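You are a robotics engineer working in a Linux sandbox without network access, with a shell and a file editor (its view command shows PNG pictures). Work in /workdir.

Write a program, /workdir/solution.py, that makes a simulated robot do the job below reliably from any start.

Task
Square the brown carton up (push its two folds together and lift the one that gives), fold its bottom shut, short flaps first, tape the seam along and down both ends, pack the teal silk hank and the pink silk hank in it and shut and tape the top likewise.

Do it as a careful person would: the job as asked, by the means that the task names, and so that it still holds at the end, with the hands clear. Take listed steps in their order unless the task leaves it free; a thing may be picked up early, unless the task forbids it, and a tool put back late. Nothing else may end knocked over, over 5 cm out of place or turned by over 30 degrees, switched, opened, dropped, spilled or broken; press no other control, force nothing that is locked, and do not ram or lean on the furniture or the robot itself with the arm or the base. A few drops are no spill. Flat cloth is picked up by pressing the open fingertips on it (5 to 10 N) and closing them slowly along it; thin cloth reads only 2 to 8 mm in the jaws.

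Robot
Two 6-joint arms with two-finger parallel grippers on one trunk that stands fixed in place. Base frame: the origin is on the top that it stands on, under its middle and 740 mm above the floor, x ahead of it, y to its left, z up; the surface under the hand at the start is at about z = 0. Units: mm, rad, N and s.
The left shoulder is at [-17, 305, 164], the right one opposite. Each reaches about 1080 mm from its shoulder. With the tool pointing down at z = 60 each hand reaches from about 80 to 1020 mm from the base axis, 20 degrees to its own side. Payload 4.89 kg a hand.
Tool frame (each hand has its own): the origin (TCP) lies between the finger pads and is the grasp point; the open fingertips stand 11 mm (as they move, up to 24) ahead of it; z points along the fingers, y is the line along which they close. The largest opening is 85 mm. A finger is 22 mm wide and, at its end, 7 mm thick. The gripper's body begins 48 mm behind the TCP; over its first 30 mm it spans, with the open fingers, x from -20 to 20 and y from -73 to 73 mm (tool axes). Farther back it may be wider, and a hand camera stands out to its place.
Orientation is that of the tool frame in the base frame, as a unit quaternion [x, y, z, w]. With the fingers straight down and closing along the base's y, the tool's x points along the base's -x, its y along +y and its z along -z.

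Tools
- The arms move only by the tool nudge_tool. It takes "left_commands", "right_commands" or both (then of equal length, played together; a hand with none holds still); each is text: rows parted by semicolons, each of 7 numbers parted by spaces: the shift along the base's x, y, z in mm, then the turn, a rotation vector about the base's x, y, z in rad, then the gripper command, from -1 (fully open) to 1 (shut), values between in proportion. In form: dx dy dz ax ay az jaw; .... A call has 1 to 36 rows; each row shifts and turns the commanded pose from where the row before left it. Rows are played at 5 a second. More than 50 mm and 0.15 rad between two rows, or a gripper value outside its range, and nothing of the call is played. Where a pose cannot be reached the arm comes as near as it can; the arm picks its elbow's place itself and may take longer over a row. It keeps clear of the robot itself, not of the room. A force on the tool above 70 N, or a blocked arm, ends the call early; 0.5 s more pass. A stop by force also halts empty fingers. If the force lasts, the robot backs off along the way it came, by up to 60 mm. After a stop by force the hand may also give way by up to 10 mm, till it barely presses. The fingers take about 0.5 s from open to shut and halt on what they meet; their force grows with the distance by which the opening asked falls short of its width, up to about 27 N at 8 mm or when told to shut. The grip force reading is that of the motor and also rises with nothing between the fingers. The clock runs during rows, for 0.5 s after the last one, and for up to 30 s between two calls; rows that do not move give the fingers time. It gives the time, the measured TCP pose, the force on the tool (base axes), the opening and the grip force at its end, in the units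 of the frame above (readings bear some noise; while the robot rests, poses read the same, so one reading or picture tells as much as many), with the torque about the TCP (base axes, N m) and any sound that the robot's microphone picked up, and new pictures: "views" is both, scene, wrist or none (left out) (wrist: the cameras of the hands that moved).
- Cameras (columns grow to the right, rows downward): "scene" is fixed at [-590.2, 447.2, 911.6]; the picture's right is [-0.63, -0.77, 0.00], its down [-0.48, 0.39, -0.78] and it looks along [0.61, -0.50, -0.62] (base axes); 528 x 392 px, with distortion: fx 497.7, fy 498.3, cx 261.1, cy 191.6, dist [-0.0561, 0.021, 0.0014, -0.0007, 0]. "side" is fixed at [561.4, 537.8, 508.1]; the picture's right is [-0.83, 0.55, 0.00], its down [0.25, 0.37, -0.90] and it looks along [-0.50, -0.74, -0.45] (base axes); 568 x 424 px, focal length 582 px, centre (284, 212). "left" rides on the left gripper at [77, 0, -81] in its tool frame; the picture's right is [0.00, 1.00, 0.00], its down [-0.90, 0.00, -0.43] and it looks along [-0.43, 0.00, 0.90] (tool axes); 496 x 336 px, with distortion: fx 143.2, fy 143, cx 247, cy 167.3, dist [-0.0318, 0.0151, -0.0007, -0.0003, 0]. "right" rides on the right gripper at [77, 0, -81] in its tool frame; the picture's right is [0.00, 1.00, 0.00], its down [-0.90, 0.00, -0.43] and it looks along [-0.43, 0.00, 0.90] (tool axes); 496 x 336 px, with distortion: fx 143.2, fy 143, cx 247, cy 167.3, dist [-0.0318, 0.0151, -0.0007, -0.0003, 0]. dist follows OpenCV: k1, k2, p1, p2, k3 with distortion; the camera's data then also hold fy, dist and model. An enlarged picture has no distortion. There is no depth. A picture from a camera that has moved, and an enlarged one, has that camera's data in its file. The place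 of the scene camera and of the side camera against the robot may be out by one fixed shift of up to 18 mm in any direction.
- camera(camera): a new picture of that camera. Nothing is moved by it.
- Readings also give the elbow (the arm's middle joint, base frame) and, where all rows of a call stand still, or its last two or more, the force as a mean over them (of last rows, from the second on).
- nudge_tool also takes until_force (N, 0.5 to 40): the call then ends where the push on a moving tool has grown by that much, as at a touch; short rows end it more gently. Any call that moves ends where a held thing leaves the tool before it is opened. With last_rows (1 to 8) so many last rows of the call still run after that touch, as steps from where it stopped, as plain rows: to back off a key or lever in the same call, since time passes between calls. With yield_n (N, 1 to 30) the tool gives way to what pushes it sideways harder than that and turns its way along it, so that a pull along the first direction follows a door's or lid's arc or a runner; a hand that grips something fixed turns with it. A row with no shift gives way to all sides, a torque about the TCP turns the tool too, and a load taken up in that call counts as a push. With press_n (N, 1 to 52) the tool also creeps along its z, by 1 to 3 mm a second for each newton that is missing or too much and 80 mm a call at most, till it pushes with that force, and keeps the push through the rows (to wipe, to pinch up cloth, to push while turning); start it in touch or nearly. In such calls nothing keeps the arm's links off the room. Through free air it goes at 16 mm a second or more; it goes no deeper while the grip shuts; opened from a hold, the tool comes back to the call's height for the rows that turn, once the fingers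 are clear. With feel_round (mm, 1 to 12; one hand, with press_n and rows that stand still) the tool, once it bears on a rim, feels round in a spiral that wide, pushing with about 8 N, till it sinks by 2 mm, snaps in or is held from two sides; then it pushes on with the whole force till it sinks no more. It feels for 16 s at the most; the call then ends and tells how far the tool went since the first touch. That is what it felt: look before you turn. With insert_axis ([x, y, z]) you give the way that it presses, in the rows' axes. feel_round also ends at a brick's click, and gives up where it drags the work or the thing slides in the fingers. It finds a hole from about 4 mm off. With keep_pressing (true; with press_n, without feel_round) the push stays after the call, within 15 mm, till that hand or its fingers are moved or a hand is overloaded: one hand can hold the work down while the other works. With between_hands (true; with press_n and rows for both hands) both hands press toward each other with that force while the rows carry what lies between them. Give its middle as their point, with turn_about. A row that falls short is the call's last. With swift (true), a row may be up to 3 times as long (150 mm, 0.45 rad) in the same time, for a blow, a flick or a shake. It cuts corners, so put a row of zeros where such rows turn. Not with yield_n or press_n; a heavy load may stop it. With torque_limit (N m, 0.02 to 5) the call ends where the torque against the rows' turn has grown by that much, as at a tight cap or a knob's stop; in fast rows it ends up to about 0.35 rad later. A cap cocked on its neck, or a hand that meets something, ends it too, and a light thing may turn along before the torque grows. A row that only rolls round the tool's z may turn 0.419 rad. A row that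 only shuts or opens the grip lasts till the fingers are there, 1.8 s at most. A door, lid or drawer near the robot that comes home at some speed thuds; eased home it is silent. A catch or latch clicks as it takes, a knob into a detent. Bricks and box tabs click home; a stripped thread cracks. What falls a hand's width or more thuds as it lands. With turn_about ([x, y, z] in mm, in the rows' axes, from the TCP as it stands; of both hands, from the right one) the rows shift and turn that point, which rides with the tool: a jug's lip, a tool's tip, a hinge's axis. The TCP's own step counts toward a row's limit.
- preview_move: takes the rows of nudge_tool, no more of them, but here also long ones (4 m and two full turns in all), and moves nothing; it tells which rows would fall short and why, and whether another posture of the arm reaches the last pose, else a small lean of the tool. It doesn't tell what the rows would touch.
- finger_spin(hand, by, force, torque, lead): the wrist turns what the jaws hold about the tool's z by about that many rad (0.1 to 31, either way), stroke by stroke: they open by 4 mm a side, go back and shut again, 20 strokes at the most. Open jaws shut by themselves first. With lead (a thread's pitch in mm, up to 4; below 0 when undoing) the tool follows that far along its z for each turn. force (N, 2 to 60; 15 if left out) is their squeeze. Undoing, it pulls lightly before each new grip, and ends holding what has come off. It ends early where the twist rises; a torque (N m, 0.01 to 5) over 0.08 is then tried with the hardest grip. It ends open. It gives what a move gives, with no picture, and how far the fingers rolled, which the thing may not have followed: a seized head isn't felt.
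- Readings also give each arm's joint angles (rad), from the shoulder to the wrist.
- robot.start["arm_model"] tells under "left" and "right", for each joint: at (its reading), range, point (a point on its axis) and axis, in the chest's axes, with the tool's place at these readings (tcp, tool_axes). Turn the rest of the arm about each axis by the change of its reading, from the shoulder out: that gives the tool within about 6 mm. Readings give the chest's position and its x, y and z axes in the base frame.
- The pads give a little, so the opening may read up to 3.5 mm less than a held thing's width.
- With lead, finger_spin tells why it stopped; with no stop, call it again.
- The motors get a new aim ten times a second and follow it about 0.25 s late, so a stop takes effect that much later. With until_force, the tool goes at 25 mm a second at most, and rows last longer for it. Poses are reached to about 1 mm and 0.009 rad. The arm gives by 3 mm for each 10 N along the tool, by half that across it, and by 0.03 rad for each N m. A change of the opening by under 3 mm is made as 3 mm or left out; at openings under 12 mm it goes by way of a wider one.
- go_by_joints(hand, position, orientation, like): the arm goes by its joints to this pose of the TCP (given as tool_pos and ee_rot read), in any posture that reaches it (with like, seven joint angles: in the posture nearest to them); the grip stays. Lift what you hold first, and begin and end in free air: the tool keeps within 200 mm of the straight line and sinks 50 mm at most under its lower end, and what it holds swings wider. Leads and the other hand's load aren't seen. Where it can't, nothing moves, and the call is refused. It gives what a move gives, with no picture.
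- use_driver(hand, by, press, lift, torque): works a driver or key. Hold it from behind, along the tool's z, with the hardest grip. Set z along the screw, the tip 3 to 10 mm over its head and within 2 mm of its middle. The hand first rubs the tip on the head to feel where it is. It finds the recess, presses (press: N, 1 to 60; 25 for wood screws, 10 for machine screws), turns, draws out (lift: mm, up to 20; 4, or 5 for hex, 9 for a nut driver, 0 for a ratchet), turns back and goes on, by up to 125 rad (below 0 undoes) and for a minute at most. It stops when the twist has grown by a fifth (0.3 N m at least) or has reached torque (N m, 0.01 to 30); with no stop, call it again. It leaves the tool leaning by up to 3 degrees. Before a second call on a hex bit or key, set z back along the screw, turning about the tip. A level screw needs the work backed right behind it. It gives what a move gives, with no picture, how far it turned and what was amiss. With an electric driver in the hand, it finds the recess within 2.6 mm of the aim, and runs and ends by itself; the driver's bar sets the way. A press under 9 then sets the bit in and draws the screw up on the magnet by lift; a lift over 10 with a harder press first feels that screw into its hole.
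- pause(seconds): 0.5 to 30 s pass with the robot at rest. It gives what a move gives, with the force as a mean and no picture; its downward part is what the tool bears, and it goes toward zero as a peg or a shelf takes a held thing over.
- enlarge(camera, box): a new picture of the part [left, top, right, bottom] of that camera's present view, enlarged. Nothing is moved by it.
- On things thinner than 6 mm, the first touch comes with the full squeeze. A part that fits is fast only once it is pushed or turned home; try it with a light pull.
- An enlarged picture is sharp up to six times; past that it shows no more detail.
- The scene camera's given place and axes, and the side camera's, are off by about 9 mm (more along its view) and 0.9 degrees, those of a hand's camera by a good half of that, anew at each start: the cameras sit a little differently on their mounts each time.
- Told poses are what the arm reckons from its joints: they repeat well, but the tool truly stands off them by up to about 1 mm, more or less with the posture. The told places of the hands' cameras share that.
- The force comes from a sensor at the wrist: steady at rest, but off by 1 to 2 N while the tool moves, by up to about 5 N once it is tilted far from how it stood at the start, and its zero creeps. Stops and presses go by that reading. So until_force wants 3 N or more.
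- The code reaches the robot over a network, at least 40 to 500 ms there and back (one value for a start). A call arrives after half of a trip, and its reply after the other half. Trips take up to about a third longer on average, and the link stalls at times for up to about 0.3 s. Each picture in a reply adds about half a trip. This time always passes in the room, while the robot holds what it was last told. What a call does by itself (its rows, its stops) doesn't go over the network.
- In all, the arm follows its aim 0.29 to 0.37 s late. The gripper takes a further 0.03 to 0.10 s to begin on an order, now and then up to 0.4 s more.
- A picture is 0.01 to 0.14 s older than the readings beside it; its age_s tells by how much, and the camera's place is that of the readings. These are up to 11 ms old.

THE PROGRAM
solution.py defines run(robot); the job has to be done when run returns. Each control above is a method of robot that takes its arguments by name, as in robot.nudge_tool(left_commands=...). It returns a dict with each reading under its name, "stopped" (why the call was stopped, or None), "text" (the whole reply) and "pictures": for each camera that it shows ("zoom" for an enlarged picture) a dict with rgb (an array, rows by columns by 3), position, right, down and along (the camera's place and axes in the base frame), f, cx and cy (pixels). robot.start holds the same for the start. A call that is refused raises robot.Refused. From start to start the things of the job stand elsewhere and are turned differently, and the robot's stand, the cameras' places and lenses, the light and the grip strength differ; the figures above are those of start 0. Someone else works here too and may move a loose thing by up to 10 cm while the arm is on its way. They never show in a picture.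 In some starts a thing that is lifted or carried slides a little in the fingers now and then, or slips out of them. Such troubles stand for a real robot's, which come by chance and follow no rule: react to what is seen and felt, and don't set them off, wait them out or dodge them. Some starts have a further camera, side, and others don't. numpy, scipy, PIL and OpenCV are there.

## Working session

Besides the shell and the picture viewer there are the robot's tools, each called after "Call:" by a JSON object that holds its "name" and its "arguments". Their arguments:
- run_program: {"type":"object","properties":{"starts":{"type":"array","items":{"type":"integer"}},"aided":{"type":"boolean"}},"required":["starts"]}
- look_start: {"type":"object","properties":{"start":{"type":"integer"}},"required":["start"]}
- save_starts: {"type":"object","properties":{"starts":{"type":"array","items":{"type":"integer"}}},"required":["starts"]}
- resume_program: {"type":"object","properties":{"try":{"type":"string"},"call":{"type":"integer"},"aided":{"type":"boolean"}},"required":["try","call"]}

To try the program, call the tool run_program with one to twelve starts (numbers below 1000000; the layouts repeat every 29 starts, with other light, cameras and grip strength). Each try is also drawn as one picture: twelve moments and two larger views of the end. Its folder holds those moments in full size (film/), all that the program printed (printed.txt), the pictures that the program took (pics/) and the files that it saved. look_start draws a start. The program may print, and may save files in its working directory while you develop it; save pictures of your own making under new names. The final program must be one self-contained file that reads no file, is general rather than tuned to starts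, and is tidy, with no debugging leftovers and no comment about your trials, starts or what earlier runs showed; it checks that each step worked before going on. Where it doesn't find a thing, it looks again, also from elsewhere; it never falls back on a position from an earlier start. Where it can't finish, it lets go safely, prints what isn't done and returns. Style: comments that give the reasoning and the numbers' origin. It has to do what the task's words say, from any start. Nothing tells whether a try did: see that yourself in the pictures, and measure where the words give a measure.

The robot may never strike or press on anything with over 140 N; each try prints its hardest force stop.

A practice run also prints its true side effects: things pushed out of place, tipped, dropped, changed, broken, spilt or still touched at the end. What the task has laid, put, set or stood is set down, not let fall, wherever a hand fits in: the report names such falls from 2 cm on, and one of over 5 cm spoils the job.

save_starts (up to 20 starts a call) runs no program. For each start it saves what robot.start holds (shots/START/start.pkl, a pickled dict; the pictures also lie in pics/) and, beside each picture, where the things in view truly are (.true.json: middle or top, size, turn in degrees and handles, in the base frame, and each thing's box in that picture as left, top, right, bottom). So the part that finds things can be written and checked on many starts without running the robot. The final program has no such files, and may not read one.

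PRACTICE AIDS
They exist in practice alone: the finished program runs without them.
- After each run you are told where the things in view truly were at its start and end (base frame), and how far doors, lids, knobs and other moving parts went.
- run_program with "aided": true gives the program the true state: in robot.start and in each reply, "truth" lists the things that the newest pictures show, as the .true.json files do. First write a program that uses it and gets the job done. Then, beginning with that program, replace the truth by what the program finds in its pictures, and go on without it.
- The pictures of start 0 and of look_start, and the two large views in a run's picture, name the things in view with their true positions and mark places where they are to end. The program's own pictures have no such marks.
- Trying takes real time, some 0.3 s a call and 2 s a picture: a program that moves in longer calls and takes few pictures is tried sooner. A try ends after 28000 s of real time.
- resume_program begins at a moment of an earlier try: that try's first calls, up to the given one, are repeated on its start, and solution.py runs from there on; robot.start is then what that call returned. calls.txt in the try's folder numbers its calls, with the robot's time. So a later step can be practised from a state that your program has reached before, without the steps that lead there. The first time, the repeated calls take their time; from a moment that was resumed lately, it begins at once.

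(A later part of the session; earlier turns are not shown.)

```bash
cd /workdir/src; cat p5_job.py | head -520
```

```text
# ----------------------------------------------------------------------------------------------
# The job
# ----------------------------------------------------------------------------------------------

# Where the work is done. These follow from the arms' reach: only in the middle of the table can
# the hands face each other, and the leaflet has to make way for that.
LEAFLET_PARK = Place(vec(620, 325, 0), -90)
SQUARING = Place(vec(430, -122, 0), -72)  # turned so that neither wrist stretches out as the carton is stood up
BENCH = Place(vec(460, 5, 0), 0)  # leaves the gun 30 mm to the wall behind the table
GUN_READY = Place(vec(520, -450, 0), -70)  # its handle points to where the right hand can take it from above
LEANS = (0, 12, -12, 24, -24, 35, -35)  # tried in this order, where an upright hand has no room


def pairs(poses):
    """A list of (left, right) as the two hands' waypoints."""
    return [list(way) for way in zip(*poses)]


def leaflet_grip(place, w):
    """The fingers astride the sheet's right edge, low enough not to tip it as it slides."""
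    e, t = place.axes
    up = sin(31.5) * t + cos(31.5) * Z
    return Pose(place.c - 97 * t + 3 * Z + 130 * up + 200 * e, frame(-e * sin(58) - up * cos(58), up), w)


def clamp(middle, across, half, roll=0, lean=30):
    """Both hands' fingertips on opposite walls; across points from the left hand to the right.
    The fingers are spread, so that the carton follows a roll; 4 mm a side make 10 N."""
    poses = []
    for inward in (across, -across):
        R = turn(-across, roll) @ leaning(inward, lean, -inward)
        poses.append(Pose(middle - half * inward - R @ vec(-11, 0, 16), R, 70))
    return poses


def on_flap(hinge, inward, angle, lean, face=1, radius=55, w=30):
    """Fingertips on the outer (face 1) or inner (-1) side of a flap that is folded in by angle."""
    flap = sin(angle) * inward + cos(angle) * Z
    normal = face * (sin(angle) * Z - cos(angle) * inward)
    R = leaning(inward, lean, -inward)
    tip = R[:, 2] * tip_length(w)
    depth = tip @ normal - 11 * abs(R[:, 0] @ normal)
    return Pose(hinge + flap * (radius - tip @ flap) + normal * (BOARD / 2 - depth), R, w)


def gun_grip(place, grip, w):
    """The hand on a gun that lies on its side with the roll's hub up."""
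    axes = turn(Z, place.yaw)
    return Pose(place.c + 29 * Z + axes @ (grip[:3] - ROLL), axes @ leaning(X, grip[3], X), w)


def handle_grip(middle, axes, w, quarter, back, skew, lean, side):
    """The hand on the handle of a gun that lies anyhow, so many quarter turns round from the usual grip."""
    return Pose(middle + axes @ (level(GUN_GRIP) - ROLL - back * X),
                axes @ turn(X, 90 * quarter + skew) @ leaning(X, lean, side * X), w)


# For each of those quarters, the pitch and roll nearest to hub up at which the hand stays off the table.
# Rolled by less than 70 degrees the gun settles on its plate; at 90 it stands on its rim, to be taken again.
LAYINGS = {0: [(0, 0)], 1: [(0, -30)], -1: [(0, 30)], 2: [(15, -60), (25, -60), (0, -90)]}


def laying(grip, high, yaw, pitch, roll):
    """The hand as the gun in this grip touches the table, drawn back from there, and high over it."""
    axes = gun_axes(yaw, pitch, roll)
    lowest = (np.vstack([*GUN_PARTS, PLATE, NOSE]) @ axes[2]).min()
    pose = handle_grip(-lowest * Z, axes, 55, *grip[:2], 0, *grip[3:])  # the pads have squared a skew grip up
    pose = pose.by(level(GUN_READY.c + vec(-57, 40, 0) - pose.p))
    return pose, pose.by(-70 * pose.R[:, 2] + 10 * Z), pose.at_height(high)


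def gun_swings_free(pose, grip, solids):
    """Whether the gun, held in this grip, is clear of the wall, the post, the arm and the solids."""
    hold, q = handle_grip(0 * X, np.eye(3), 0, *grip), inverse("right", pose)
    roll, nose = (pose.p + pose.R @ hold.R.T @ (spot - hold.p) for spot in (0 * X, -ROLL))
    rods = np.array([np.r_[roll, roll, 62], np.r_[roll, nose, 30]])
    return q is not None and min(wall_gap(rods), solid_gap(rods, solids),
                                 rod_gap(rods, np.vstack([FIXTURES, arm_rods("right", q, 0)[:5]]))) > 10


def partner(hank):
    return next(name for name in HANKS if name != hank)


def hank_grip(place, z, side, pitch, roll, w):
    """The fingers astride a hank's middle, only 11 mm past it, so that they fit beside another."""
    e = side * place.axes[0]
    R = turn(e, roll) @ leaning(e, pitch, e)
    return Pose(place.c + z * Z - 10 * R[:, 2], R, w)


class Job(Workplace):
    """Each step looks at its thing first. It returns True if nothing is left to do; otherwise it
    does what comes next and is called again, so that nothing counts as done before it was seen."""

    def __init__(self, robot):
        super().__init__(robot)
        self.jammed = False  # whether the long flaps last ran against a short one
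        self.tipped = False  # whether the carton was seen standing on its end
        self.strip_laid = False  # whether tape was laid that has not been looked at yet

    def survey(self):
        views = self.sweep()
        self.mounts = camera_mounts(views)
        self.gains = {hand: colour_gains([view for view in views if view.hand == hand]) for hand in HANDS}
        for view in views:
            view.gains = self.gains[view.hand]
        models = {name: HANKS[name][0] for name in HANKS} | {"leaflet": LEAFLET, "gun": GUN, "carton": FLAT}
        for name, model in models.items():
            # Of a model's two alike headings, the one that faces the robot is taken.
            self.things[name] = Thing(Place(BENCH.c, -90), model, model.own)
            self.things[name] = self.find(name, views, [model]) or self.look(name, model)
        teal, pink = map(self.at, HANKS)
        self.board = [block((-110, 110), (-95, 95), (0, 30)) @ turn(Z, teal.yaw).T + (teal.c + pink.c) / 2]
        return True

    # ---- Making room, and putting things back

    def slide_leaflet(self, goal):
        arms, place = self.arms, self.look("leaflet", LEAFLET).place
        if place.near(goal, 18, 5):
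            return True
        grip, end = leaflet_grip(place, 60), leaflet_grip(goal, 60)
        watching = self.vantage("left", (place.c + 2 * grip.p) / 3, vec(270, 200, 450), FIXTURES)
        self.approach("leaflet", watching, grip.by(-60 * grip.R[:, 2]), HIGH, ["left"])
        arms.move(right=grip, step=10)
        self.confirm("leaflet", ["left"], 20)  # the sheet is too thin to be felt in the jaws
        arms.move(right=grip.open(0), rest=3)
        lane = Place(vec(570, min(place.c[1], goal.c[1]) + 60, 0), -90)  # from here on it runs along the wall
        way = [goal] if place.near(goal, 150, 45) else [lane, goal]
        self.expect("leaflet", goal)
        arms.move(right=[leaflet_grip(spot, 0) for spot in way], step=25)
        arms.move(right=end, rest=2)
        arms.move(right=end.by(-70 * end.R[:, 2]))
        return False

    def drag_gun(self, goal, slack):
        """Slides the gun along the table: its handle may point where no arm can follow, and what slides cannot fall."""
        place = self.look("gun", GUN).place
        if place.near(goal, slack, slack / 2):
            return True
        # It is turned on the half of the way that is farther from the arm's foot.
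        fetching = norm(goal.c - FOOT) > norm(place.c - FOOT)
        way = self.on_roll([place, Place((place.c + goal.c) / 2, place.yaw if fetching else goal.yaw), goal], 70)
        self.approach("gun", REST["left"], way[0].by(60 * Z), 200, ["right"])
        self.slide("gun", "right", way, goal)
        return False

    def on_roll(self, places, w, clutter=()):
        """The right hand with its fingertips on the gun's roll at these places."""
        top = self.clutter("gun")[0][:, 2].max()

        def fingers(spot, rise, side, lean):
            side = heading(spot.yaw + side)[0]
            R = leaning(side, lean, side)
            return Pose(spot.c - R @ vec(0, 0, tip_length(w)), R, w).at_height(top + rise + tip_drop(R, w))

        stations = [(places[0], 150)] + [(spot, 0) for spot in along(places)]
        style = self.roomiest("right", [(side, lean) for lean in LEANS for side in range(0, 360, 15)],
                              lambda style: [fingers(*station, *style) for station in stations], clutter)
        return [fingers(spot, 0, *style) for spot in places]

    def shelf(self):
        """The spot for the finished carton with most room to the leaflet's place, the board and
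        the right arm's shoulder, which sweeps 215 mm round its foot."""
        leaflet, half = self.home["leaflet"], vec(HALF_LENGTH, HALF_WIDTH, 0)

        def gap(spot):
            t = leaflet.axes[1]
            return min((leaflet.c - spot) @ t - 98 - half @ abs(t), self.board[0][:, 1].min() - spot[1] - HALF_WIDTH,
                       norm(level(spot - half - FOOT)) - 215 + 30)

        return max((vec(x, y, 0) for x in range(200, 270, 10) for y in range(-190, -90, 10)), key=gap)

    def slide_carton_aside(self):
        place, goal = self.look("carton", TOP.shut).place, self.shelf()
        if norm(place.c - goal) < 15:
            return True
        R = frame(-Z, -place.axes[0])
        way = [Pose(c + (TOP.top + tip_drop(R, 64)) * Z, R, 64) for c in (place.c, vec(place.c[0], goal[1], 0), goal)]
        self.approach("carton", way[0].by(60 * Z), REST["right"], 200, ["left"])
        self.slide("carton", "left", way, Place(goal, place.yaw))
        return False

    # ---- Squaring the carton up

    def open_carton(self):
        place, shape, _ = self.look("carton", FLAT, TUBE, BOTTOM.open)
        if shape is FLAT and not place.near(SQUARING, 90, 181):
            self.pull_carton_out(place)
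        elif shape is FLAT and not place.near(SQUARING, 12, 3.5):
            self.align_carton(place)
        elif shape is FLAT:
            self.square(place)
        elif shape is TUBE:
            self.stand_up(place)
        else:
            return self.centre_carton()
        return False

    @staticmethod
    def on_flat_carton(place, z_left, z_right):
        """Fingertips near both ends of the flat carton, the left ones leaning clear of the post."""
        e, t = place.axes
        return (Pose(place.c - 60 * e + 45 * t + z_left * Z, turn(t, -2) @ leaning(-t, 20, -t), 70),
                Pose(place.c + 190 * e + z_right * Z, frame(-Z, -t), 40))

    def pull_carton_out(self, place):
        """One hand slides the flat carton to where the second can get at it."""
        goal = Place(SQUARING.c + vec(20, -38, 0), SQUARING.yaw)  # the far end trails, so aim beyond
        lane = Place(vec(380, (place.c[1] - 175) / 2, 0), place.yaw)  # first straight out, past the board
        way = [self.on_flat_carton(spot, 31, 31)[0] for spot in (place, lane, goal)]
        self.approach("carton", way[0].by(60 * Z), REST["right"], HIGH, ["left"])
        self.slide("carton", "left", way, goal)

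    def align_carton(self, place):
        self.approach("carton", *self.on_flat_carton(place, 60, 60), 150)
        heights = [self.press_down(hand, pose, 4) for hand, pose in zip(HANDS, self.on_flat_carton(place, 31, 35))]
        self.expect("carton", SQUARING)
        way = along([place, SQUARING], 12)
        self.arms.move(*pairs(self.on_flat_carton(spot, *heights) for spot in way), step=12, rest=1)
        self.arms.move(*self.on_flat_carton(SQUARING, 150, 150))

    def square(self, place):
        """The left fingertips stop one fold while the right ones push the other, which gives upward."""
        arms, e = self.arms, place.axes[0]
        fold, hinge = place.c - 106 * e + BOARD * Z, place.c + 106 * e + BOARD * Z

        def backstop(angle, squeeze):
            R = leaning(e, np.clip(angle - 50, 0, 44), -e)  # leans back as the wall rises toward it
            tip, z = R @ vec(-11, 0, 21), tip_drop(R, 40) + 0.5
            inset = ((z + tip[2] - BOARD) * cos(angle) - BOARD) / sin(angle) if angle > 60 else -BOARD
            return Pose(fold + e * (inset + squeeze) - tip, R, 40).at_height(z)

        def lifter(angle, squeeze, rise=0):
            R = leaning(e, np.interp(angle, [2, 90, 120], [0, 25, 55]), e)
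            edge = hinge + 142 * (cos(angle) * e + sin(angle) * Z) + BOARD * (e + Z)
            return Pose(edge - squeeze * unit(edge - fold) - R @ vec(-11, 0, 10) + rise * Z, R, 40)

        ready = [backstop(2, -11), lifter(2, -19).at_height(23.1)]
        self.approach("carton", *[pose.by(40 * Z) for pose in ready], 150, slack=8)
        arms.move(*[[pose.by(10 * Z), pose] for pose in ready], step=10)
        # 8 mm a side make about 20 N, enough for the pads to carry the fold up by friction.
        arms.move(backstop(2, 8), lifter(2, 8), step=3)
        arms.move(right=[lifter(angle, 8) for angle in (3, 4, 5, 6, 8, 10)], step=3)
        squeezes = [(angle, np.interp(angle, [10, 20, 30], [8, 0, -1])) for angle in range(15, 106, 5)]
        arms.move(*pairs((backstop(*s), lifter(*s)) for s in squeezes), step=14)
        # The creases spring back, so the right hand bends them on to about 140 degrees.
        arms.move(right=lifter(110, 0, -1))
        arms.move([arms.told["left"].by(-30 * e), arms.told["left"].by(-110 * e + 40 * Z)])
        arms.move(right=[lifter(angle, 0, -1) for angle in range(115, 131, 5)], step=14)
        arms.move(right=[lifter(angle, 0, -1) for angle in range(131, 145)], until_force=5)
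        arms.move(right=[lifter(angle, -2, 2) for angle in range(130, 65, -5)], step=14)
        arms.move(right=arms.told["right"].by(20 * (e + Z)))
        self.expect("carton", Place(place.c + 12 * e, place.yaw), TUBE)

    def stand_up(self, place):
        """Rolls the opened carton by a quarter turn, onto the edges of its top flaps."""
        arms, e = self.arms, place.axes[0]
        self.approach("carton", *clamp(place.c + 135 * Z, e, HALF_LENGTH + 45), 230)
        arms.move(*clamp(place.c + 75 * Z, e, HALF_LENGTH + 25, -45))
        arms.move(*clamp(place.c + 75 * Z, e, HALF_LENGTH - 4, -45), step=5, rest=2)
        arms.queue(*clamp(place.c + 130 * Z, e, HALF_LENGTH - 4, -45), step=20)
        c, e = SQUARING.c, SQUARING.axes[0]
        arms.queue(*pairs(clamp(c + 165 * Z, e, HALF_LENGTH - 4, roll) for roll in range(-45, 46, 5)), step=20)
        self.expect("carton", SQUARING, BOTTOM.open)
        arms.move(*clamp(c + 130 * Z, e, HALF_LENGTH - 4, 45), step=20)
        arms.move(*clamp(c + 120.5 * Z, e, HALF_LENGTH - 4, 45), step=3, rest=1)
        arms.move(*clamp(c + 120.5 * Z, e, HALF_LENGTH + 6, 45), step=3)
        arms.move(*clamp(c + 120.5 * Z, e, HALF_LENGTH + 40, 45))
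        arms.travel(*clamp(c + 250 * Z, e, HALF_LENGTH + 50, lean=12))

    def centre_carton(self):
        """Lifts the standing carton onto the bench by the two walls that face the hands, unless it is there."""
        arms, (place, shape, _) = self.arms, self.things["carton"]
        if place.near(BENCH, 12, 4):
            return True
        z = HALF_LENGTH if shape is ON_END else (BOTTOM if shape in BOTTOM else TOP).top - 47
        side, half = (0, HALF_LENGTH) if place.yaw < -40 else (-90, HALF_WIDTH)
        lean, wide = (40, 75) if shape in (TOP.open, TOP.short_in) else (12, 20)  # to get under splayed flaps
        nearer = np.clip(place.c[0] - BENCH.c[0], 0, 70) * (z < 100)  # a low hand would touch the leaflet's foot

        def held(k, rise, gap, lean=lean):
            spot = place.toward(BENCH, k)
            middle = spot.c - nearer * spot.axes[0] + (z + rise) * Z
            return clamp(middle, heading(spot.yaw + side)[0], half + gap, lean=lean)

        self.approach("carton", *held(0, 130, wide + 10), z + 170)
        arms.move(*held(0, 0, 20))
        arms.move(*held(0, 0, -4), step=5, rest=2)
        self.expect("carton", BENCH)
        arms.move(*pairs([held(k, 8, -4) for k in np.linspace(0, 1, 13)] + [held(1, 0, -4)]), step=20, rest=2)
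        arms.move(*held(1, 0, 8), step=3)
        arms.move(*pairs([held(1, 60, wide - 10), held(1, 160, wide, lean - 8)]))
        return False

    # ---- Flaps

    def fold_flaps(self, end):
        """Folds the short flaps in and then the long ones, which stay half open until they are taped."""
        place, shape, own = self.look("carton", *end[1:])
        if not self.centre_carton():
            return False
        if shape in (end.long_in, end.shut) and min(own[1:3]) > 30:
            return True
        if shape is end.open or self.jammed:
            self.fold_short_flaps(place, end)
        else:
            self.fold_long_flaps(place, end, min(own[1:3]))
        return False

    def fold_short_flaps(self, place, end):
        e = place.axes[0]

        def on(angle):
            lean = np.interp(angle, [-15, 30, 120, 160], [8, 20, 20, 4])
            return [on_flap(place.c - 112 * inward + (end.top - 6) * Z, inward, angle, lean) for inward in (e, -e)]

        self.approach("carton", *[pose.by(50 * Z) for pose in on(-15)], end.top + 120)
        self.expect("carton", model=end.short_in)
        self.jammed = False
        # Bent to 160 degrees they spring back to 88, just under the long flaps' hinges.
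        self.arms.move(*pairs(on(angle) for angle in range(-15, 161, 5)), rest=2)
        self.arms.move(*pairs(on(angle) for angle in range(150, 59, -10)))

    def fold_long_flaps(self, place, end, now):
        arms, t = self.arms, place.axes[1]

        def on(angle, away=0, rise=0):
            return [on_flap(place.c - (77 + away) * inward + (end.top - 2 + rise) * Z, inward, angle, 28)
                    for inward in (-t, t)]

        self.approach("carton", *on(now - 8, 30, 50), end.top + 120)
        arms.move(*pairs([on(now - 8, 30)] + [on(angle) for angle in np.linspace(now - 8, max(now - 8, -5), 6)]))
        if not arms.move(*pairs(on(angle) for angle in np.linspace(max(now, 0), max(now, 0) + 30, 7)), until_force=22):
            self.jammed = True
            raise Trouble("a short flap is in the way of the long ones")
        self.expect("carton", model=end.long_in)
        arms.move(*pairs(on(angle) for angle in np.linspace(max(now, 0) + 35, 95, 13)), rest=1)
        arms.move(*pairs(on(angle) for angle in range(85, 24, -10)))

    def spread_long_flaps(self, place):
        """Makes room for the hand, which is wider than the carton: bent out to 70 degrees they stay at 33."""
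        t = place.axes[1]

        def on(angle):
            return [on_flap(place.c - 77 * inward + (TOP.top - 2) * Z, inward, angle, 15, -1, 60) for inward in (-t, t)]

        self.approach("carton", *[pose.by(50 * Z) for pose in on(10)], 230)
        self.expect("carton", model=TOP.open)
        self.arms.move(*on(10), step=15)
        self.arms.move(*pairs(on(angle) for angle in range(5, -71, -5)), rest=1, until_force=15)
        # Straight away, the way that the flaps' edges spring back; on the arc these catch under the fingertips.
        left, right = map(self.arms.told.get, HANDS)
        self.arms.move(left.by(60 * Z - 45 * t), right.by(60 * Z + 45 * t), step=15)

    # ---- Turning the carton over

    def turn_over(self):
        # With its bottom up and its bottom down the carton has the same outline; it is the
        # quarter turn between them that tells which it is.
        place, shape, own = self.look("carton", ON_END, *((UPRIGHT, TOP.open) if self.tipped else (BOTTOM.shut,)))
        self.tipped |= shape is ON_END
        if not self.centre_carton():
            return False
        if shape is BOTTOM.shut:
            self.tip_over(place, BOTTOM.top - BALANCE, HALF_LENGTH, ON_END)
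        elif shape is ON_END:
            self.tip_over(place, HALF_LENGTH, BALANCE, UPRIGHT)
        elif max(own[1:3]) > -22:
            self.spread_long_flaps(place)
        else:
            return True
        return False

    def tip_over(self, place, before, after, shape):
        """A quarter turn about the centre of mass, whose height goes from before to after. Rolling from
        40 to -50 degrees, the wrists begin 30 mm off the leaflet and end 12 mm higher than the hanks."""
        arms = self.arms

        def held(k, rise, gap):
            spot = place.toward(BENCH, k)
            middle = spot.c + (rise + before * cos(90 * k) + after * sin(90 * k)) * Z
            return clamp(middle, -spot.axes[1], HALF_WIDTH + gap, 40 - 90 * k)

        self.approach("carton", *held(0, 40, 40), 280)
        arms.move(*held(0, 0, 12))
        arms.move(*held(0, 0, -4), step=4, rest=2)
        self.expect("carton", BENCH, shape)
        arms.queue(*pairs(held(k, 8, -4) for k in np.linspace(0, 1, 19)), step=20)
        arms.move(*held(1, 0, -4), step=3, rest=1)
        arms.move(*held(1, 0, 6), step=3)
        arms.move(*held(1, 20, 40))

    # ---- Taping

    def seal(self, end):
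        """Shuts and tapes one end. A strip that came out short or was broken off gets a whole one over it."""
        if "gun" in self.fallen:
            return self.pick_gun_up(end)
        if self.strip_laid:
            shut = min(self.look("carton", *end[1:]).own[1:3]) > 58  # loose long flaps stand at 46 degrees
            taped, self.strip_laid = shut and self.is_taped(end), False
            if taped:
                return True
        if self.drag_gun(GUN_READY, 30) and self.fold_flaps(end):
            self.tape(end)
        return False

    def tape(self, end):
        arms, top = self.arms, end.top
        c, (e, t) = self.at("carton").c, self.at("carton").axes
        grip = GUN_GRIP

        def across_seam(rise, w=64):
            R = leaning(e, 30, -e)
            return Pose(c - 20 * e + (top + rise) * Z - R @ vec(11, 0, tip_length(64)), R, w)

        def beside_seam(rise, w=80):
            R = leaning(-t, 25, t)
            return Pose(c + 64 * t + (top + rise) * Z - R @ vec(11, 0, tip_length(80)), R, w)

        def roller(s, z, tilt):
            """The roller's middle s along the seam from the carton's middle and z over it, and the gun
            tilted back from upright. Its radius is 12.5, so it meets the end walls at 126.5."""
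            nose, back = e * sin(tilt) - Z * cos(tilt), Z * sin(tilt) + e * cos(tilt)
            axes = np.column_stack([nose, back, np.cross(nose, back)])
            return Pose(c - s * e + (top + z) * Z + axes @ grip[:3], axes @ leaning(X, grip[3], X), 0)

        def rolling(*spots):
            return [roller(*spot) for spot in spots]

        def onto_wall(s, z, tilt, push):
            """Puts the roller against an end wall, and returns the s at which it pushes as hard as it should."""
            give = 1.65 * cos(tilt) ** 2 + 0.45 * sin(tilt) ** 2  # mm a newton, across and along the nose
            outward, free = np.sign(s), arms.force("right")
            for _ in range(3):
                arms.move(right=roller(s, z, tilt), step=11, rest=1)
                felt = outward * (free - arms.force("right")) @ e
                print('   wall', s, round(felt, 1))
                s -= outward * give * np.clip(push - felt, -4, 5)
                if felt > 2.5:
                    break
            return s

        # The left hand holds both long flaps down with 15 N, which also keeps the carton from sliding.
        lying = gun_grip(self.at("gun"), grip, 50)
        self.approach("gun", across_seam(70), lying.by(70 * Z), top + 120, ["right"], 8)
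        arms.move([across_seam(50), across_seam(-10)], step=8, rest=1)
        self.reach_for("gun", "right", lying)
        with self.carrying("right", "gun", 12, lying):
            arms.queue(right=[lying.by(45 * Z).open(0), roller(-150, 130 - top, 5).by(-120 * t)], **FAST)
            arms.move(right=roller(-138, -57, 5), **FAST)
            grip = grip_on_gun(self.view("right"))
            # The tape takes under 4 N, and 8 N across the nose pry the gun loose. The heights over the
            # flaps press with 7 to 10 N. The roller hops round the corners.
            arms.queue(right=roller(onto_wall(-117, -57, 5, 5.5), -4, 5), step=7)
            arms.queue(right=rolling((-124, 4, 5), (-120, 18, 5), (-104, 18, 5), (-102, 9, 5)), rest=1)
            arms.queue(right=roller(-30, 9, 5), step=19)
            # Now the roller keeps the flaps down, and the left hand gets out of its way.
            arms.queue([across_seam(0, 85), across_seam(45, 85)], **FAST)
            arms.queue([across_seam(60, 85).by(100 * t), beside_seam(30).by(30 * t)], between=arms.by_joints, **FAST)
            arms.move([beside_seam(8), beside_seam(-2), beside_seam(-10)], step=40)
            self.expect("carton", model=end.shut)
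            self.strip_laid = True
            grip = grip_on_gun(self.view("right"))
            arms.queue(right=rolling((10, 8.5, 20), (50, 6.5, 40), (95, 4.5, 54), (112, 4.5, 54)), step=20, swing=0.145)
            arms.move(right=rolling((134, 5, 54), (134, -11, 54)), step=12)
            s = onto_wall(121, -11, 54, 7)
            arms.queue(right=rolling((s, -11, 54), (s, -57, 54)), step=7)
            # Righting the gun brings its blade onto the tape.
            arms.queue(right=roller(s + 1.5, -57, 36), swing=0.07, rest=1)
            lying = gun_grip(GUN_READY, grip, 0)
            arms.queue(right=rolling((136, -57, 36), (136, 30, 25)), **FAST)
            arms.queue(right=[roller(60, 40, 20).by(-100 * t), lying.by(60 * Z)], **FAST)
            arms.queue(right=lying.by(18 * Z))
            arms.move(right=lying, step=6, rest=1)
        self.expect("gun", GUN_READY)
        arms.move(right=lying.open(45), rest=2)
        arms.move(beside_seam(100, 85).by(30 * t), lying.open(45).by(120 * Z))

    def is_taped(self, end):
        """Whether orange tape covers the seam from end to end and 40 mm down both end walls."""
        c, (e, t) = self.at("carton").c + end.top * Z, self.at("carton").axes
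        # Each camera looks back at an end wall; the far one keeps its housing 20 mm off the room's wall.
        outs = (-200, min(160, TABLE_MAX[0] - 125 - c[0]))
        self.over(*[Pose(c + out * e + 70 * Z, frame(-Z, out * e), 85) for out in outs], end.top + 100)
        share = []
        for hand, outward in zip(HANDS, (-e, e)):
            edge = c + HALF_LENGTH * outward
            view = self.view(hand, edge - 20 * outward, 130)
            share += [taped_share(view, edge - 6 * outward, c, t), taped_share(view, edge - 10 * Z, edge - 40 * Z, t)]
        print('   taped', share)
        return min(share) > 0.9

    # ---- Packing

    def pack(self):
        """Lays the hanks side by side across the carton's middle, where the short flaps will clear them."""
        box = self.look("carton", TOP.open).place
        if not self.centre_carton():
            return False
        for name in sorted(HANKS, key=lambda name: name not in self.fallen):
            hank = self.search(name, *HANKS[name]) if name in self.fallen else self.look(name, HANKS[name][0])
            if hank.own[0] > 48:  # it lies on something, and may hide the other hank
                return self.lay_hank(name)
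        for name in sorted(HANKS, key=lambda name: min(norm(self.at(name).c - box.c), HALF_LENGTH)):
            if name in self.fallen or not self.at(name).near(self.slot(name), 12, 8):
                return self.lay_hank(name)
        return True

    def slot(self, name):
        """Where a hank belongs: in the carton's far half, unless the other one is there."""
        box, yaw = self.at("carton"), self.at(name).yaw
        beyond, aside = box.axes @ (self.at(partner(name)).c - box.c)
        offset = -29 if 0 < beyond < HALF_LENGTH and abs(aside) < HALF_WIDTH else 29
        return Place(box.c + offset * box.axes[0], yaw + wrap(box.yaw + 90 - yaw, 180))
```

```bash
cd /workdir/src; sed -n 520,700p p5_job.py
```

```text
    def lay_hank(self, name):
        arms, box, goal = self.arms, self.at("carton"), self.slot(name)
        place, _, (z, _, _) = self.things[name]
        hemmed_in = norm(place.c - self.at(partner(name)).c) < 75 or norm(place.c - box.c) < 100
        w = 60 if hemmed_in else 72
        styles = [(side, pitch, roll) for roll in LEANS for pitch in (10, 18, 3) for side in (1, -1)]
        style = self.roomiest("left", styles,
                              lambda style: [hank_grip(place, z + rise, *style, w) for rise in (0, 50, 100, 210)],
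                              hollow(self.things["carton"]) + self.clutter("leaflet"))
        side = self.roomiest("left", (1, -1),
                             lambda side: [hank_grip(goal, height, side, style[1], 0, 48) for height in (27, 240)])
        self.approach(name, hank_grip(place, z + 80, *style, w), REST["right"], 250, ["left"], 6)
        lying = hank_grip(place, z, *style, w)
        self.reach_for(name, "left", lying, 15)
        with self.carrying("left", name, 20, lying):
            arms.queue(hank_grip(place, 215, *style, 0), **FAST)  # 25 mm over the flaps
            arms.queue(hank_grip(goal, 215, side, style[1], 0, 0), rest=1, between=arms.by_joints, **FAST)
            arms.move(hank_grip(goal, 110, side, style[1], 0, 0))
            arms.move(hank_grip(goal, 28, side, style[1], 0, 0), step=5, until_force=15)
        self.fallen.discard(name)
        self.expect(name, goal, HANKS[name][0])
        arms.move(arms.told["left"].open(55).by(2 * unit(goal.c - box.c)), rest=2)
        arms.move(arms.told["left"].at_height(250), step=20)
        return False

    # ---- When something goes wrong

    @contextmanager
    def carrying(self, hand, name, least_opening, source):
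        """Watches that the thing stays in the fingers. On other trouble it is taken back to its source."""
        arms = self.arms
        arms.least_opening[hand] = least_opening
        try:
            arms.check_loads()
            yield
        except Dropped:
            self.fallen.add(name)
            self.expect(name, Place(level(arms.told[hand].p), self.at(name).yaw))
            raise
        except Trouble:
            self.over(**{hand: source.by(30 * Z).open(0)}, height=420)
            arms.move(**{hand: source.open(0)}, step=5, until_force=8)
            arms.move(**{hand: arms.told[hand].open(source.w)}, rest=2)
            raise
        finally:
            arms.least_opening.pop(hand, None)

    def pick_gun_up(self, end):
        """Takes the fallen gun by its handle and lays it down in the open, hub up or nearer to it."""
        arms, carton = self.arms, self.look("carton", *end[1:])
        place, _, (height, pitch, roll) = self.search("gun", FALLEN_GUN)
        middle, axes = place.c + height * Z, gun_axes(place.yaw, pitch, roll)
        in_the_open = place.c[1] < carton.place.c[1] - HALF_WIDTH - 190  # its handle can swing round
        self.over(left=ASIDE)
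        try:
            high, grip, way = self.plan_pick_up(middle, axes, (250,) if in_the_open else top_of(carton) + vec(170, 90))
        except Trouble:
            return self.pull_gun_out(place)
        print('   style', high, grip, way)
        taken, (laid, clear, above) = handle_grip(middle, axes, 50, *grip), laying(grip, high, *way)
        self.over(right=taken.by(-60 * taken.R[:, 2]), height=max(high, HIGH))
        self.reach_for("gun", "right", taken)
        with self.carrying("right", "gun", 12, taken):
            arms.queue(right=taken.at_height(high).open(0))
            arms.queue(right=above.open(0), between=arms.by_joints, **FAST)
            arms.move(right=laid.open(0).by(30 * Z), step=20)
            arms.move(right=laid.open(0), step=5, until_force=15)
        self.expect("gun", Place(level(laid.p) + 110 * heading(way[0])[0], way[0]), GUN)
        if abs(way[2]) < 45:
            self.fallen.discard("gun")
        arms.move(right=arms.told["right"].open(laid.w), rest=2)
        arms.move(right=clear, step=8)
        return False

    def pull_gun_out(self, place):
        """Slides a fallen gun whose handle is hemmed in past the carton and into the open."""
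        lane = vec(place.c[0], min(place.c[1], self.at("carton").c[1] - HALF_WIDTH - 120), 0)
        places = [Place(c, place.yaw) for c in (place.c, lane, GUN_READY.c + vec(-40, 70, 0))]
        way = self.on_roll(places, 30, self.clutter("carton", "leaflet"))  # narrow enough for the roll's rim, too
        self.over(right=way[0].by(60 * Z))
        self.slide("gun", "right", way, places[-1])
        return False

    def plan_pick_up(self, middle, axes, heights):
        """A height to carry the gun at, a grip and a way to lay it down that all have room."""
        clutter = self.clutter("carton", "leaflet", *HANKS)
        solids = faces_of(clutter)

        def way_for(high, grip):
            lifted = handle_grip(middle, axes, 0, *grip).at_height(high)

            def poses(way):
                yield from laying(grip, high, *way)
                for k in np.linspace(0.1, 0.9, 9):
                    pose = self.arms.by_joints("right", lifted, laying(grip, high, *way)[2], k)
                    yield gun_swings_free(pose, grip, solids) and pose

            yaws = sorted(range(-180, 180, 20), key=abs)
            ways = [(GUN_READY.yaw + yaw, *tilt) for tilt in LAYINGS[grip[0]] for yaw in yaws]
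            with suppress(Trouble):
                return self.roomiest("right", ways, poses, clutter, 20)

        def taking(choice):
            high, pose = choice[0], handle_grip(middle, axes, 50, *choice[1])
            ready = pose.by(-60 * pose.R[:, 2])
            yield pose.R[2, 2] < -0.5 and pose  # a flatter hand needs a wrist that is folded back on the arm
            yield from (ready, ready.at_height(max(high, HIGH)))
            yield way_for(*choice) and pose.at_height(high)

        grips = list(product(LAYINGS, (0, 30, 60), (0, 18, -18), (38, 20, 0, 48, -20, -38), (1, -1)))
        gun = [middle + part @ axes.T for part in (GUN_PARTS[0], PLATE, NOSE)]
        choice = self.roomiest("right", product(heights, grips), taking, clutter + gun, 20)
        return (*choice, way_for(*choice))

    def back_off(self):
        """Draws both hands back along their fingers and up, clear of whatever they touch."""
        arms = self.arms
        self.just_seen, arms.rows = None, []
        arms.adopt(HANDS)
        for hand in HANDS:
            pose = arms.told[hand]
            with suppress(Trouble):
                arms.move(**{hand: pose.by(30 * unit(Z - pose.R[:, 2]))}, step=10)

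    def complete(self, step, *arguments):
        """Repeats a step until it finds its work done; gives up on the sixth trouble."""
        troubles = 0
        for _ in range(24):
            try:
                if step(*arguments):
                    return
            except (Trouble, self.robot.Refused) as trouble:
                self.back_off()
                troubles += 1
                if troubles == 6:
                    raise Trouble(trouble) from None
        raise Trouble("it would not come right")

    def attempt(self, *steps):
        """Does the steps in their order, up to one that fails, and tells whether all are done."""
        for number, (what, *step) in enumerate(steps):
            try:
                self.complete(*step)
            except Trouble as trouble:
                print(f"Could not {what}: {trouble}. Not done:", ", ".join(entry[0] for entry in steps[number:]))
                return False
        return True


def run(robot):
    job = Job(robot)
    packed = job.attempt(("find the things", job.survey),
                         ("move the leaflet aside", job.slide_leaflet, LEAFLET_PARK),
                         ("square the carton up", job.open_carton),
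                         ("fold the bottom shut", job.fold_flaps, BOTTOM),
                         ("tape the bottom", job.seal, BOTTOM),
                         ("turn the carton over", job.turn_over),
                         ("pack the hanks", job.pack),
                         ("fold the top shut", job.fold_flaps, TOP),
                         ("tape the top", job.seal, TOP))
    if "gun" in job.fallen:
        print("Not done: put the gun back.")
    elif "gun" in job.home:
        job.attempt(("put the gun back", job.drag_gun, job.home["gun"], 16))
    if packed:
        job.attempt(("move the carton aside", job.slide_carton_aside),
                    ("put the leaflet back", job.slide_leaflet, job.home["leaflet"]))
    elif "leaflet" in job.home:
        print("Not done: put the leaflet back, as the unfinished carton is in its way.")
    with suppress(Trouble):
        job.over(**REST)
```

```bash
cd /workdir/src; cat p4_cell.py
```

```text
# ----------------------------------------------------------------------------------------------
# Looking and getting about
# ----------------------------------------------------------------------------------------------

HIGH = 330  # the TCP crosses the table at this height, with the fingertips 40 over the leaflet
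REST = {"left": Pose(vec(370, 290, 380), frame(-Z, -X), 85), "right": Pose(vec(500, -380, 380), frame(-Z, -X), 85)}
ASIDE = Pose(vec(400, 560, 460), frame(-Z, -X), 85)  # the left hand, when the right one needs the whole table


def other(hand):
    return HANDS[hand == "left"]


def along(places, count=6):
    """Places spaced out along a way."""
    return [a.toward(b, k) for a, b in zip(places, places[1:]) for k in np.linspace(0, 1, count + 1)]


class Workplace:
    """Knows where the things are, looks for them and brings the hands to them."""

    def __init__(self, robot):
        self.robot = robot
        self.arms = Arms(robot)
        self.mounts = {hand: np.zeros(6) for hand in HANDS}
        self.gains = {hand: np.ones(3) for hand in HANDS}
        self.things = {}
        self.home = {}  # where each thing lay when a hand first went for it
        self.fallen = set()  # things that slipped out of a hand and have not been laid down since
        self.board = []  # the board under the hanks, which has the carton's colour
        self.just_seen = None  # the thing that was measured last, as long as no hand has gone to it
        self.missed_at = None  # where a look from close by last failed to find its thing

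    def at(self, name):
        return self.things[name].place

    def clutter(self, *names):
        return [part for name in names for part in parts_of(self.things[name])]

    def expect(self, name, place=None, model=None):
        thing = self.things[name]
        self.things[name] = Thing(place or thing.place, *((model, model.own) if model else thing[1:]))

    # ---- Getting about

    def over(self, left=None, right=None, height=HIGH):
        """Brings hands to poses by way of the given height."""
        arms = self.arms
        goals = {hand: pose for hand, pose in zip(HANDS, (left, right)) if pose}
        risen, above = ({hand: poses[hand].at_height(max(height, poses[hand].p[2])) for hand in goals}
                        for poses in (arms.told, goals))
        arms.queue(**risen, step=40)
        for hand in goals:
            way = [arms.by_joints(hand, risen[hand], above[hand], k) for k in np.linspace(0.2, 0.8, 5)]
            if min(room(hand, pose) for pose in way) < 0:
                above[hand] = [REST[hand].open(goals[hand].w), above[hand]]
        arms.travel(**above)
        if any(pose.p[2] < height for pose in goals.values()):
            arms.move(**goals, rest=1)

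    def obstacles(self, hand):
        return np.vstack([FIXTURES, self.arms.rods(other(hand))])

    def roomiest(self, hand, choices, poses, clutter=(), enough=35):
        """The first of the choices whose poses leave the arm enough room (mm), else the one with most.
        The clutter (convex parts) is light and gives way: 8 mm to it are enough, and it may be brushed."""
        obstacles, solids = self.obstacles(hand), faces_of(clutter)
        most, best = 0, None
        for choice in choices:
            least = enough
            for pose in poses(choice):
                least = min(least, room(hand, pose, obstacles) if pose else 0)
                if least > most:
                    gap = solid_gap(arm_rods(hand, inverse(hand, pose), pose.w)[4:], solids)
                    least = min(least, enough - 8 + gap)
                if least <= most:
                    break
            else:
                most, best = least, choice
            if most == enough:
                break
        if best is None:
            raise Trouble(f"the {hand} hand has no room to work")
        return best

    def vantage(self, hand, target, eye, obstacles):
        """A roomy pose from which the camera sees the target, as near to eye as may be."""
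        now, best = inverse(hand, self.arms.told[hand]), (-np.inf, REST[hand])
        for shift in [0 * X] + [size * heading(yaw)[0] for size in (70, 140, 220, 300) for yaw in range(0, 360, 45)]:
            sight = unit(target - eye - shift)
            for side in range(0, 360, 30):
                R = frame(sight, heading(side)[0])
                pose = Pose(eye + shift - R @ CAMERA_AT, R, 85)
                q = inverse(hand, pose)
                if q is None or pose.p[2] < HIGH - 30:
                    continue
                score = -norm(shift) / 4 - (0 if now is None else 4 * abs(q - now).max())
                if score > best[0]:
                    line = np.r_[target, eye + shift + 150 * sight, 0][None]
                    clear = rod_gap(line, np.vstack([obstacles, arm_rods(hand, q, 85)[:5]]))
                    score += 3 * min(0, room(hand, pose, obstacles) - 45) + min(0, clear - 60)
                    best = max(best, (score, pose), key=lambda entry: entry[0])
        return best[1]

    def go_and_see(self, hand, target, eye):
        rods = arm_rods(other(hand), inverse(other(hand), REST[other(hand)]), 85)
        self.over(**{**REST, hand: self.vantage(hand, target, eye, np.vstack([FIXTURES, rods]))})

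    # ---- Looking

    def view(self, hand, target=None, radius=0):
        """A hand camera's whole picture, or the enlarged part that shows so much round a target."""
        pose = self.arms.pose(hand)
        if target is None:
            picture = self.robot.camera(camera=hand)["pictures"][hand]
        else:
            whole = self.robot.start["pictures"][hand]
            size = vec(*whole["rgb"].shape[1::-1])
            x, y, z = (target - pose.p - pose.R @ CAMERA_AT) @ pose.R @ CAMERA_AXES
            scale = whole["f"] / max(z, 20)
            half = size * min(scale * radius / size[1], 0.5)
            middle = np.clip(size / 2 + scale * vec(x, y), half, size - half)
            box = [int(v) for v in (*(middle - half), *(middle + half))]
            picture = self.robot.enlarge(camera=hand, box=box)["pictures"]["zoom"]
        view = View(picture, hand, pose)
        view.correct(self.mounts[hand])
        view.gains = self.gains[hand]
        view.hidden = hidden_by(view, np.vstack([self.arms.rods(hand) for hand in HANDS]))
        return view

    def view_of(self, name, hand):
        corners = np.vstack(parts_of(self.things[name]))
        middle = (corners.min(0) + corners.max(0)) / 2
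        return self.view(hand, middle, np.linalg.norm(corners - middle, axis=1).max() + 60)

    def sweep(self):
        """Views of the whole table, from six poses a hand that differ in place, roll and lean."""
        views = []
        for spot, side, lean in (((420, -380, 380), 180, 20), ((380, -330, 450), 150, -30),
                                 ((350, -420, 370), 90, 0), ((330, -350, 420), 40, -10),
                                 ((330, -330, 400), -105, -10), ((380, -400, 360), 180, -10)):
            side = heading(side)[0]
            right = Pose(vec(*spot), leaning(-side, lean, side), 85)
            self.over(Pose(MIRROR @ right.p - 170 * Y, MIRROR @ right.R @ MIRROR, 85), right, 360)
            views += [self.view(hand) for hand in HANDS]
        return views

    def two_views(self, name, veer=0):
        """One view from nearly straight above, which shows the whole plan, and a slanting one for the heights."""
        c, top = self.at(name).c, top_of(self.things[name])
        if name == "leaflet":  # where it is parked, only its right end has table behind it
            c = vec(c[0], min(c[1], 200), 0)
        target, height = c + top / 2 * Z, max(430, top + 230)
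        eyes = [c + turn(Z, veer) @ eye for eye in (vec(-20, 60, height), vec(-100, -280, 430))]
        if c[0] > 330 and abs(c[1]) < 180:  # in easy reach of both arms
            left = self.vantage("left", target, eyes[0], FIXTURES)
            rods = arm_rods("left", inverse("left", left), 85)
            self.over(left, self.vantage("right", target, eyes[1], np.vstack([FIXTURES, rods])))
            return [self.view_of(name, hand) for hand in HANDS]
        hand, views = HANDS[int(c[1] < -330)], []
        for eye in (c + height * Z, c + turn(Z, veer) @ unit(vec(330, 0, 0) - c) * 250 + 430 * Z):
            self.go_and_see(hand, target, eye)
            views.append(self.view_of(name, hand))
        return views

    def find(self, name, views, models, anywhere=True):
        """The thing as the views show it, in the shape that fits best, or None."""
        lookalikes, carton = [], self.things.get("carton")
        if name == "carton":
            lookalikes, carton = self.board + self.clutter("leaflet", "gun"), None
        sights = [Sight(view, models[0].colour, lookalikes, carton) for view in views]
        fit, model = max(((locate(sights, model, self.at(name), anywhere), model) for model in models),
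                         key=lambda entry: entry[0].merit)
        if fit.merit[0]:
            return Thing(Place(level(fit.numbers), fit.numbers[2]), model, fit.numbers[3:])
        return None

    def look(self, name, *models):
        """Measures a thing that may have any of these shapes. If it is not where it should be, it
        is looked for from another side, and then all over the table."""
        if self.just_seen == name and self.things[name].model in models:
            return self.things[name]
        views = self.two_views(name)
        thing = self.find(name, views, models) or self.find(name, views + self.two_views(name, -60), models)
        if not thing or not thing.place.near(self.at(name), 70, 181):
            if not thing or not thing.place.near(self.at(name), 150, 181):  # farther than anyone moves it
                thing = self.find(name, self.sweep(), models)
            if not thing:
                self.fallen.add(name)  # so that it is searched for in any posture
                raise Trouble(f"the {name} is nowhere to be seen")
            self.things[name] = thing
            thing = self.find(name, self.two_views(name), models) or thing
        self.things[name], self.just_seen = thing, name
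        return thing

    def search(self, name, *models):
        """Measures a thing that has fallen. It may have bounced far or lie behind the carton, so
        it is viewed from four sides: first with all that is round it, and then closely."""
        self.just_seen = None
        for radius in (420, 220):
            c = np.clip(self.at(name).c, (150, -650, 0), (620, 300, 0))
            hand, views = HANDS[int(c[1] < -200)], []
            for side in range(45, 405, 90):
                self.go_and_see(hand, self.at(name).c + 60 * Z, c + 140 * heading(side)[0] + 480 * Z)
                views.append(self.view(hand, self.at(name).c + 60 * Z, radius))
            thing = self.find(name, views, models) or self.find(name, views + self.sweep(), models)
            if not thing:
                raise Trouble(f"the {name} is nowhere to be seen")
            self.things[name] = thing
        return thing

    def confirm(self, name, cameras, slack):
        """Makes sure that nobody has moved a thing since it was measured. A view from so near can
        mislead, so it is overruled once a look from above has contradicted it."""
        place, model, own = self.things[name]
        thing = self.find(name, [self.view_of(name, hand) for hand in cameras], [model._replace(own=own)], False)
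        overruled = self.missed_at and self.missed_at.near(place, 5, 3)
        if not overruled and not (thing and thing.place.near(place, slack, 6)):
            self.missed_at = place
            raise Trouble(f"the {name} has moved")

    # ---- Going for a thing

    def approach(self, name, left, right, height, cameras=HANDS, slack=15):
        self.just_seen = None
        self.over(left, right, height)
        self.confirm(name, cameras, slack)
        self.home.setdefault(name, self.at(name))

    def reach_for(self, name, hand, pose, slack=0):
        """Feels its way to within slack of a grip, and shuts the fingers."""
        arms = self.arms
        if not arms.move(**{hand: pose}, step=5, until_force=13) and arms.told[hand].p[2] > pose.p[2] + slack:
            raise Trouble(f"the fingers met something on their way to the {name}")
        arms.move(**{hand: arms.told[hand].open(0)}, rest=2)

    def press_down(self, hand, pose, more):
        """Lowers the fingertips until they touch, about at pose, and then by more (2 to 3 N a mm).
        Returns the height that keeps this push."""
        arms = self.arms
        arms.move(**{hand: pose.by(9 * Z)}, step=20)
        if arms.move(**{hand: pose.by(-12 * Z)}, step=2, until_force=5):
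            raise Trouble("the fingers met nothing")
        arms.move(**{hand: pose.at_height(arms.told[hand].p[2] - more)}, rest=1)
        return arms.told[hand].p[2]

    def slide(self, name, hand, way, goal):
        """Presses the fingertips on a thing with 15 to 20 N and takes it along the way to its goal."""
        z = self.press_down(hand, way[0], 5)
        self.expect(name, goal)
        self.arms.move(**{hand: [pose.at_height(z) for pose in way[1:]]}, step=15, swing=0.08)
        self.arms.move(**{hand: way[-1].by(120 * Z)})
```

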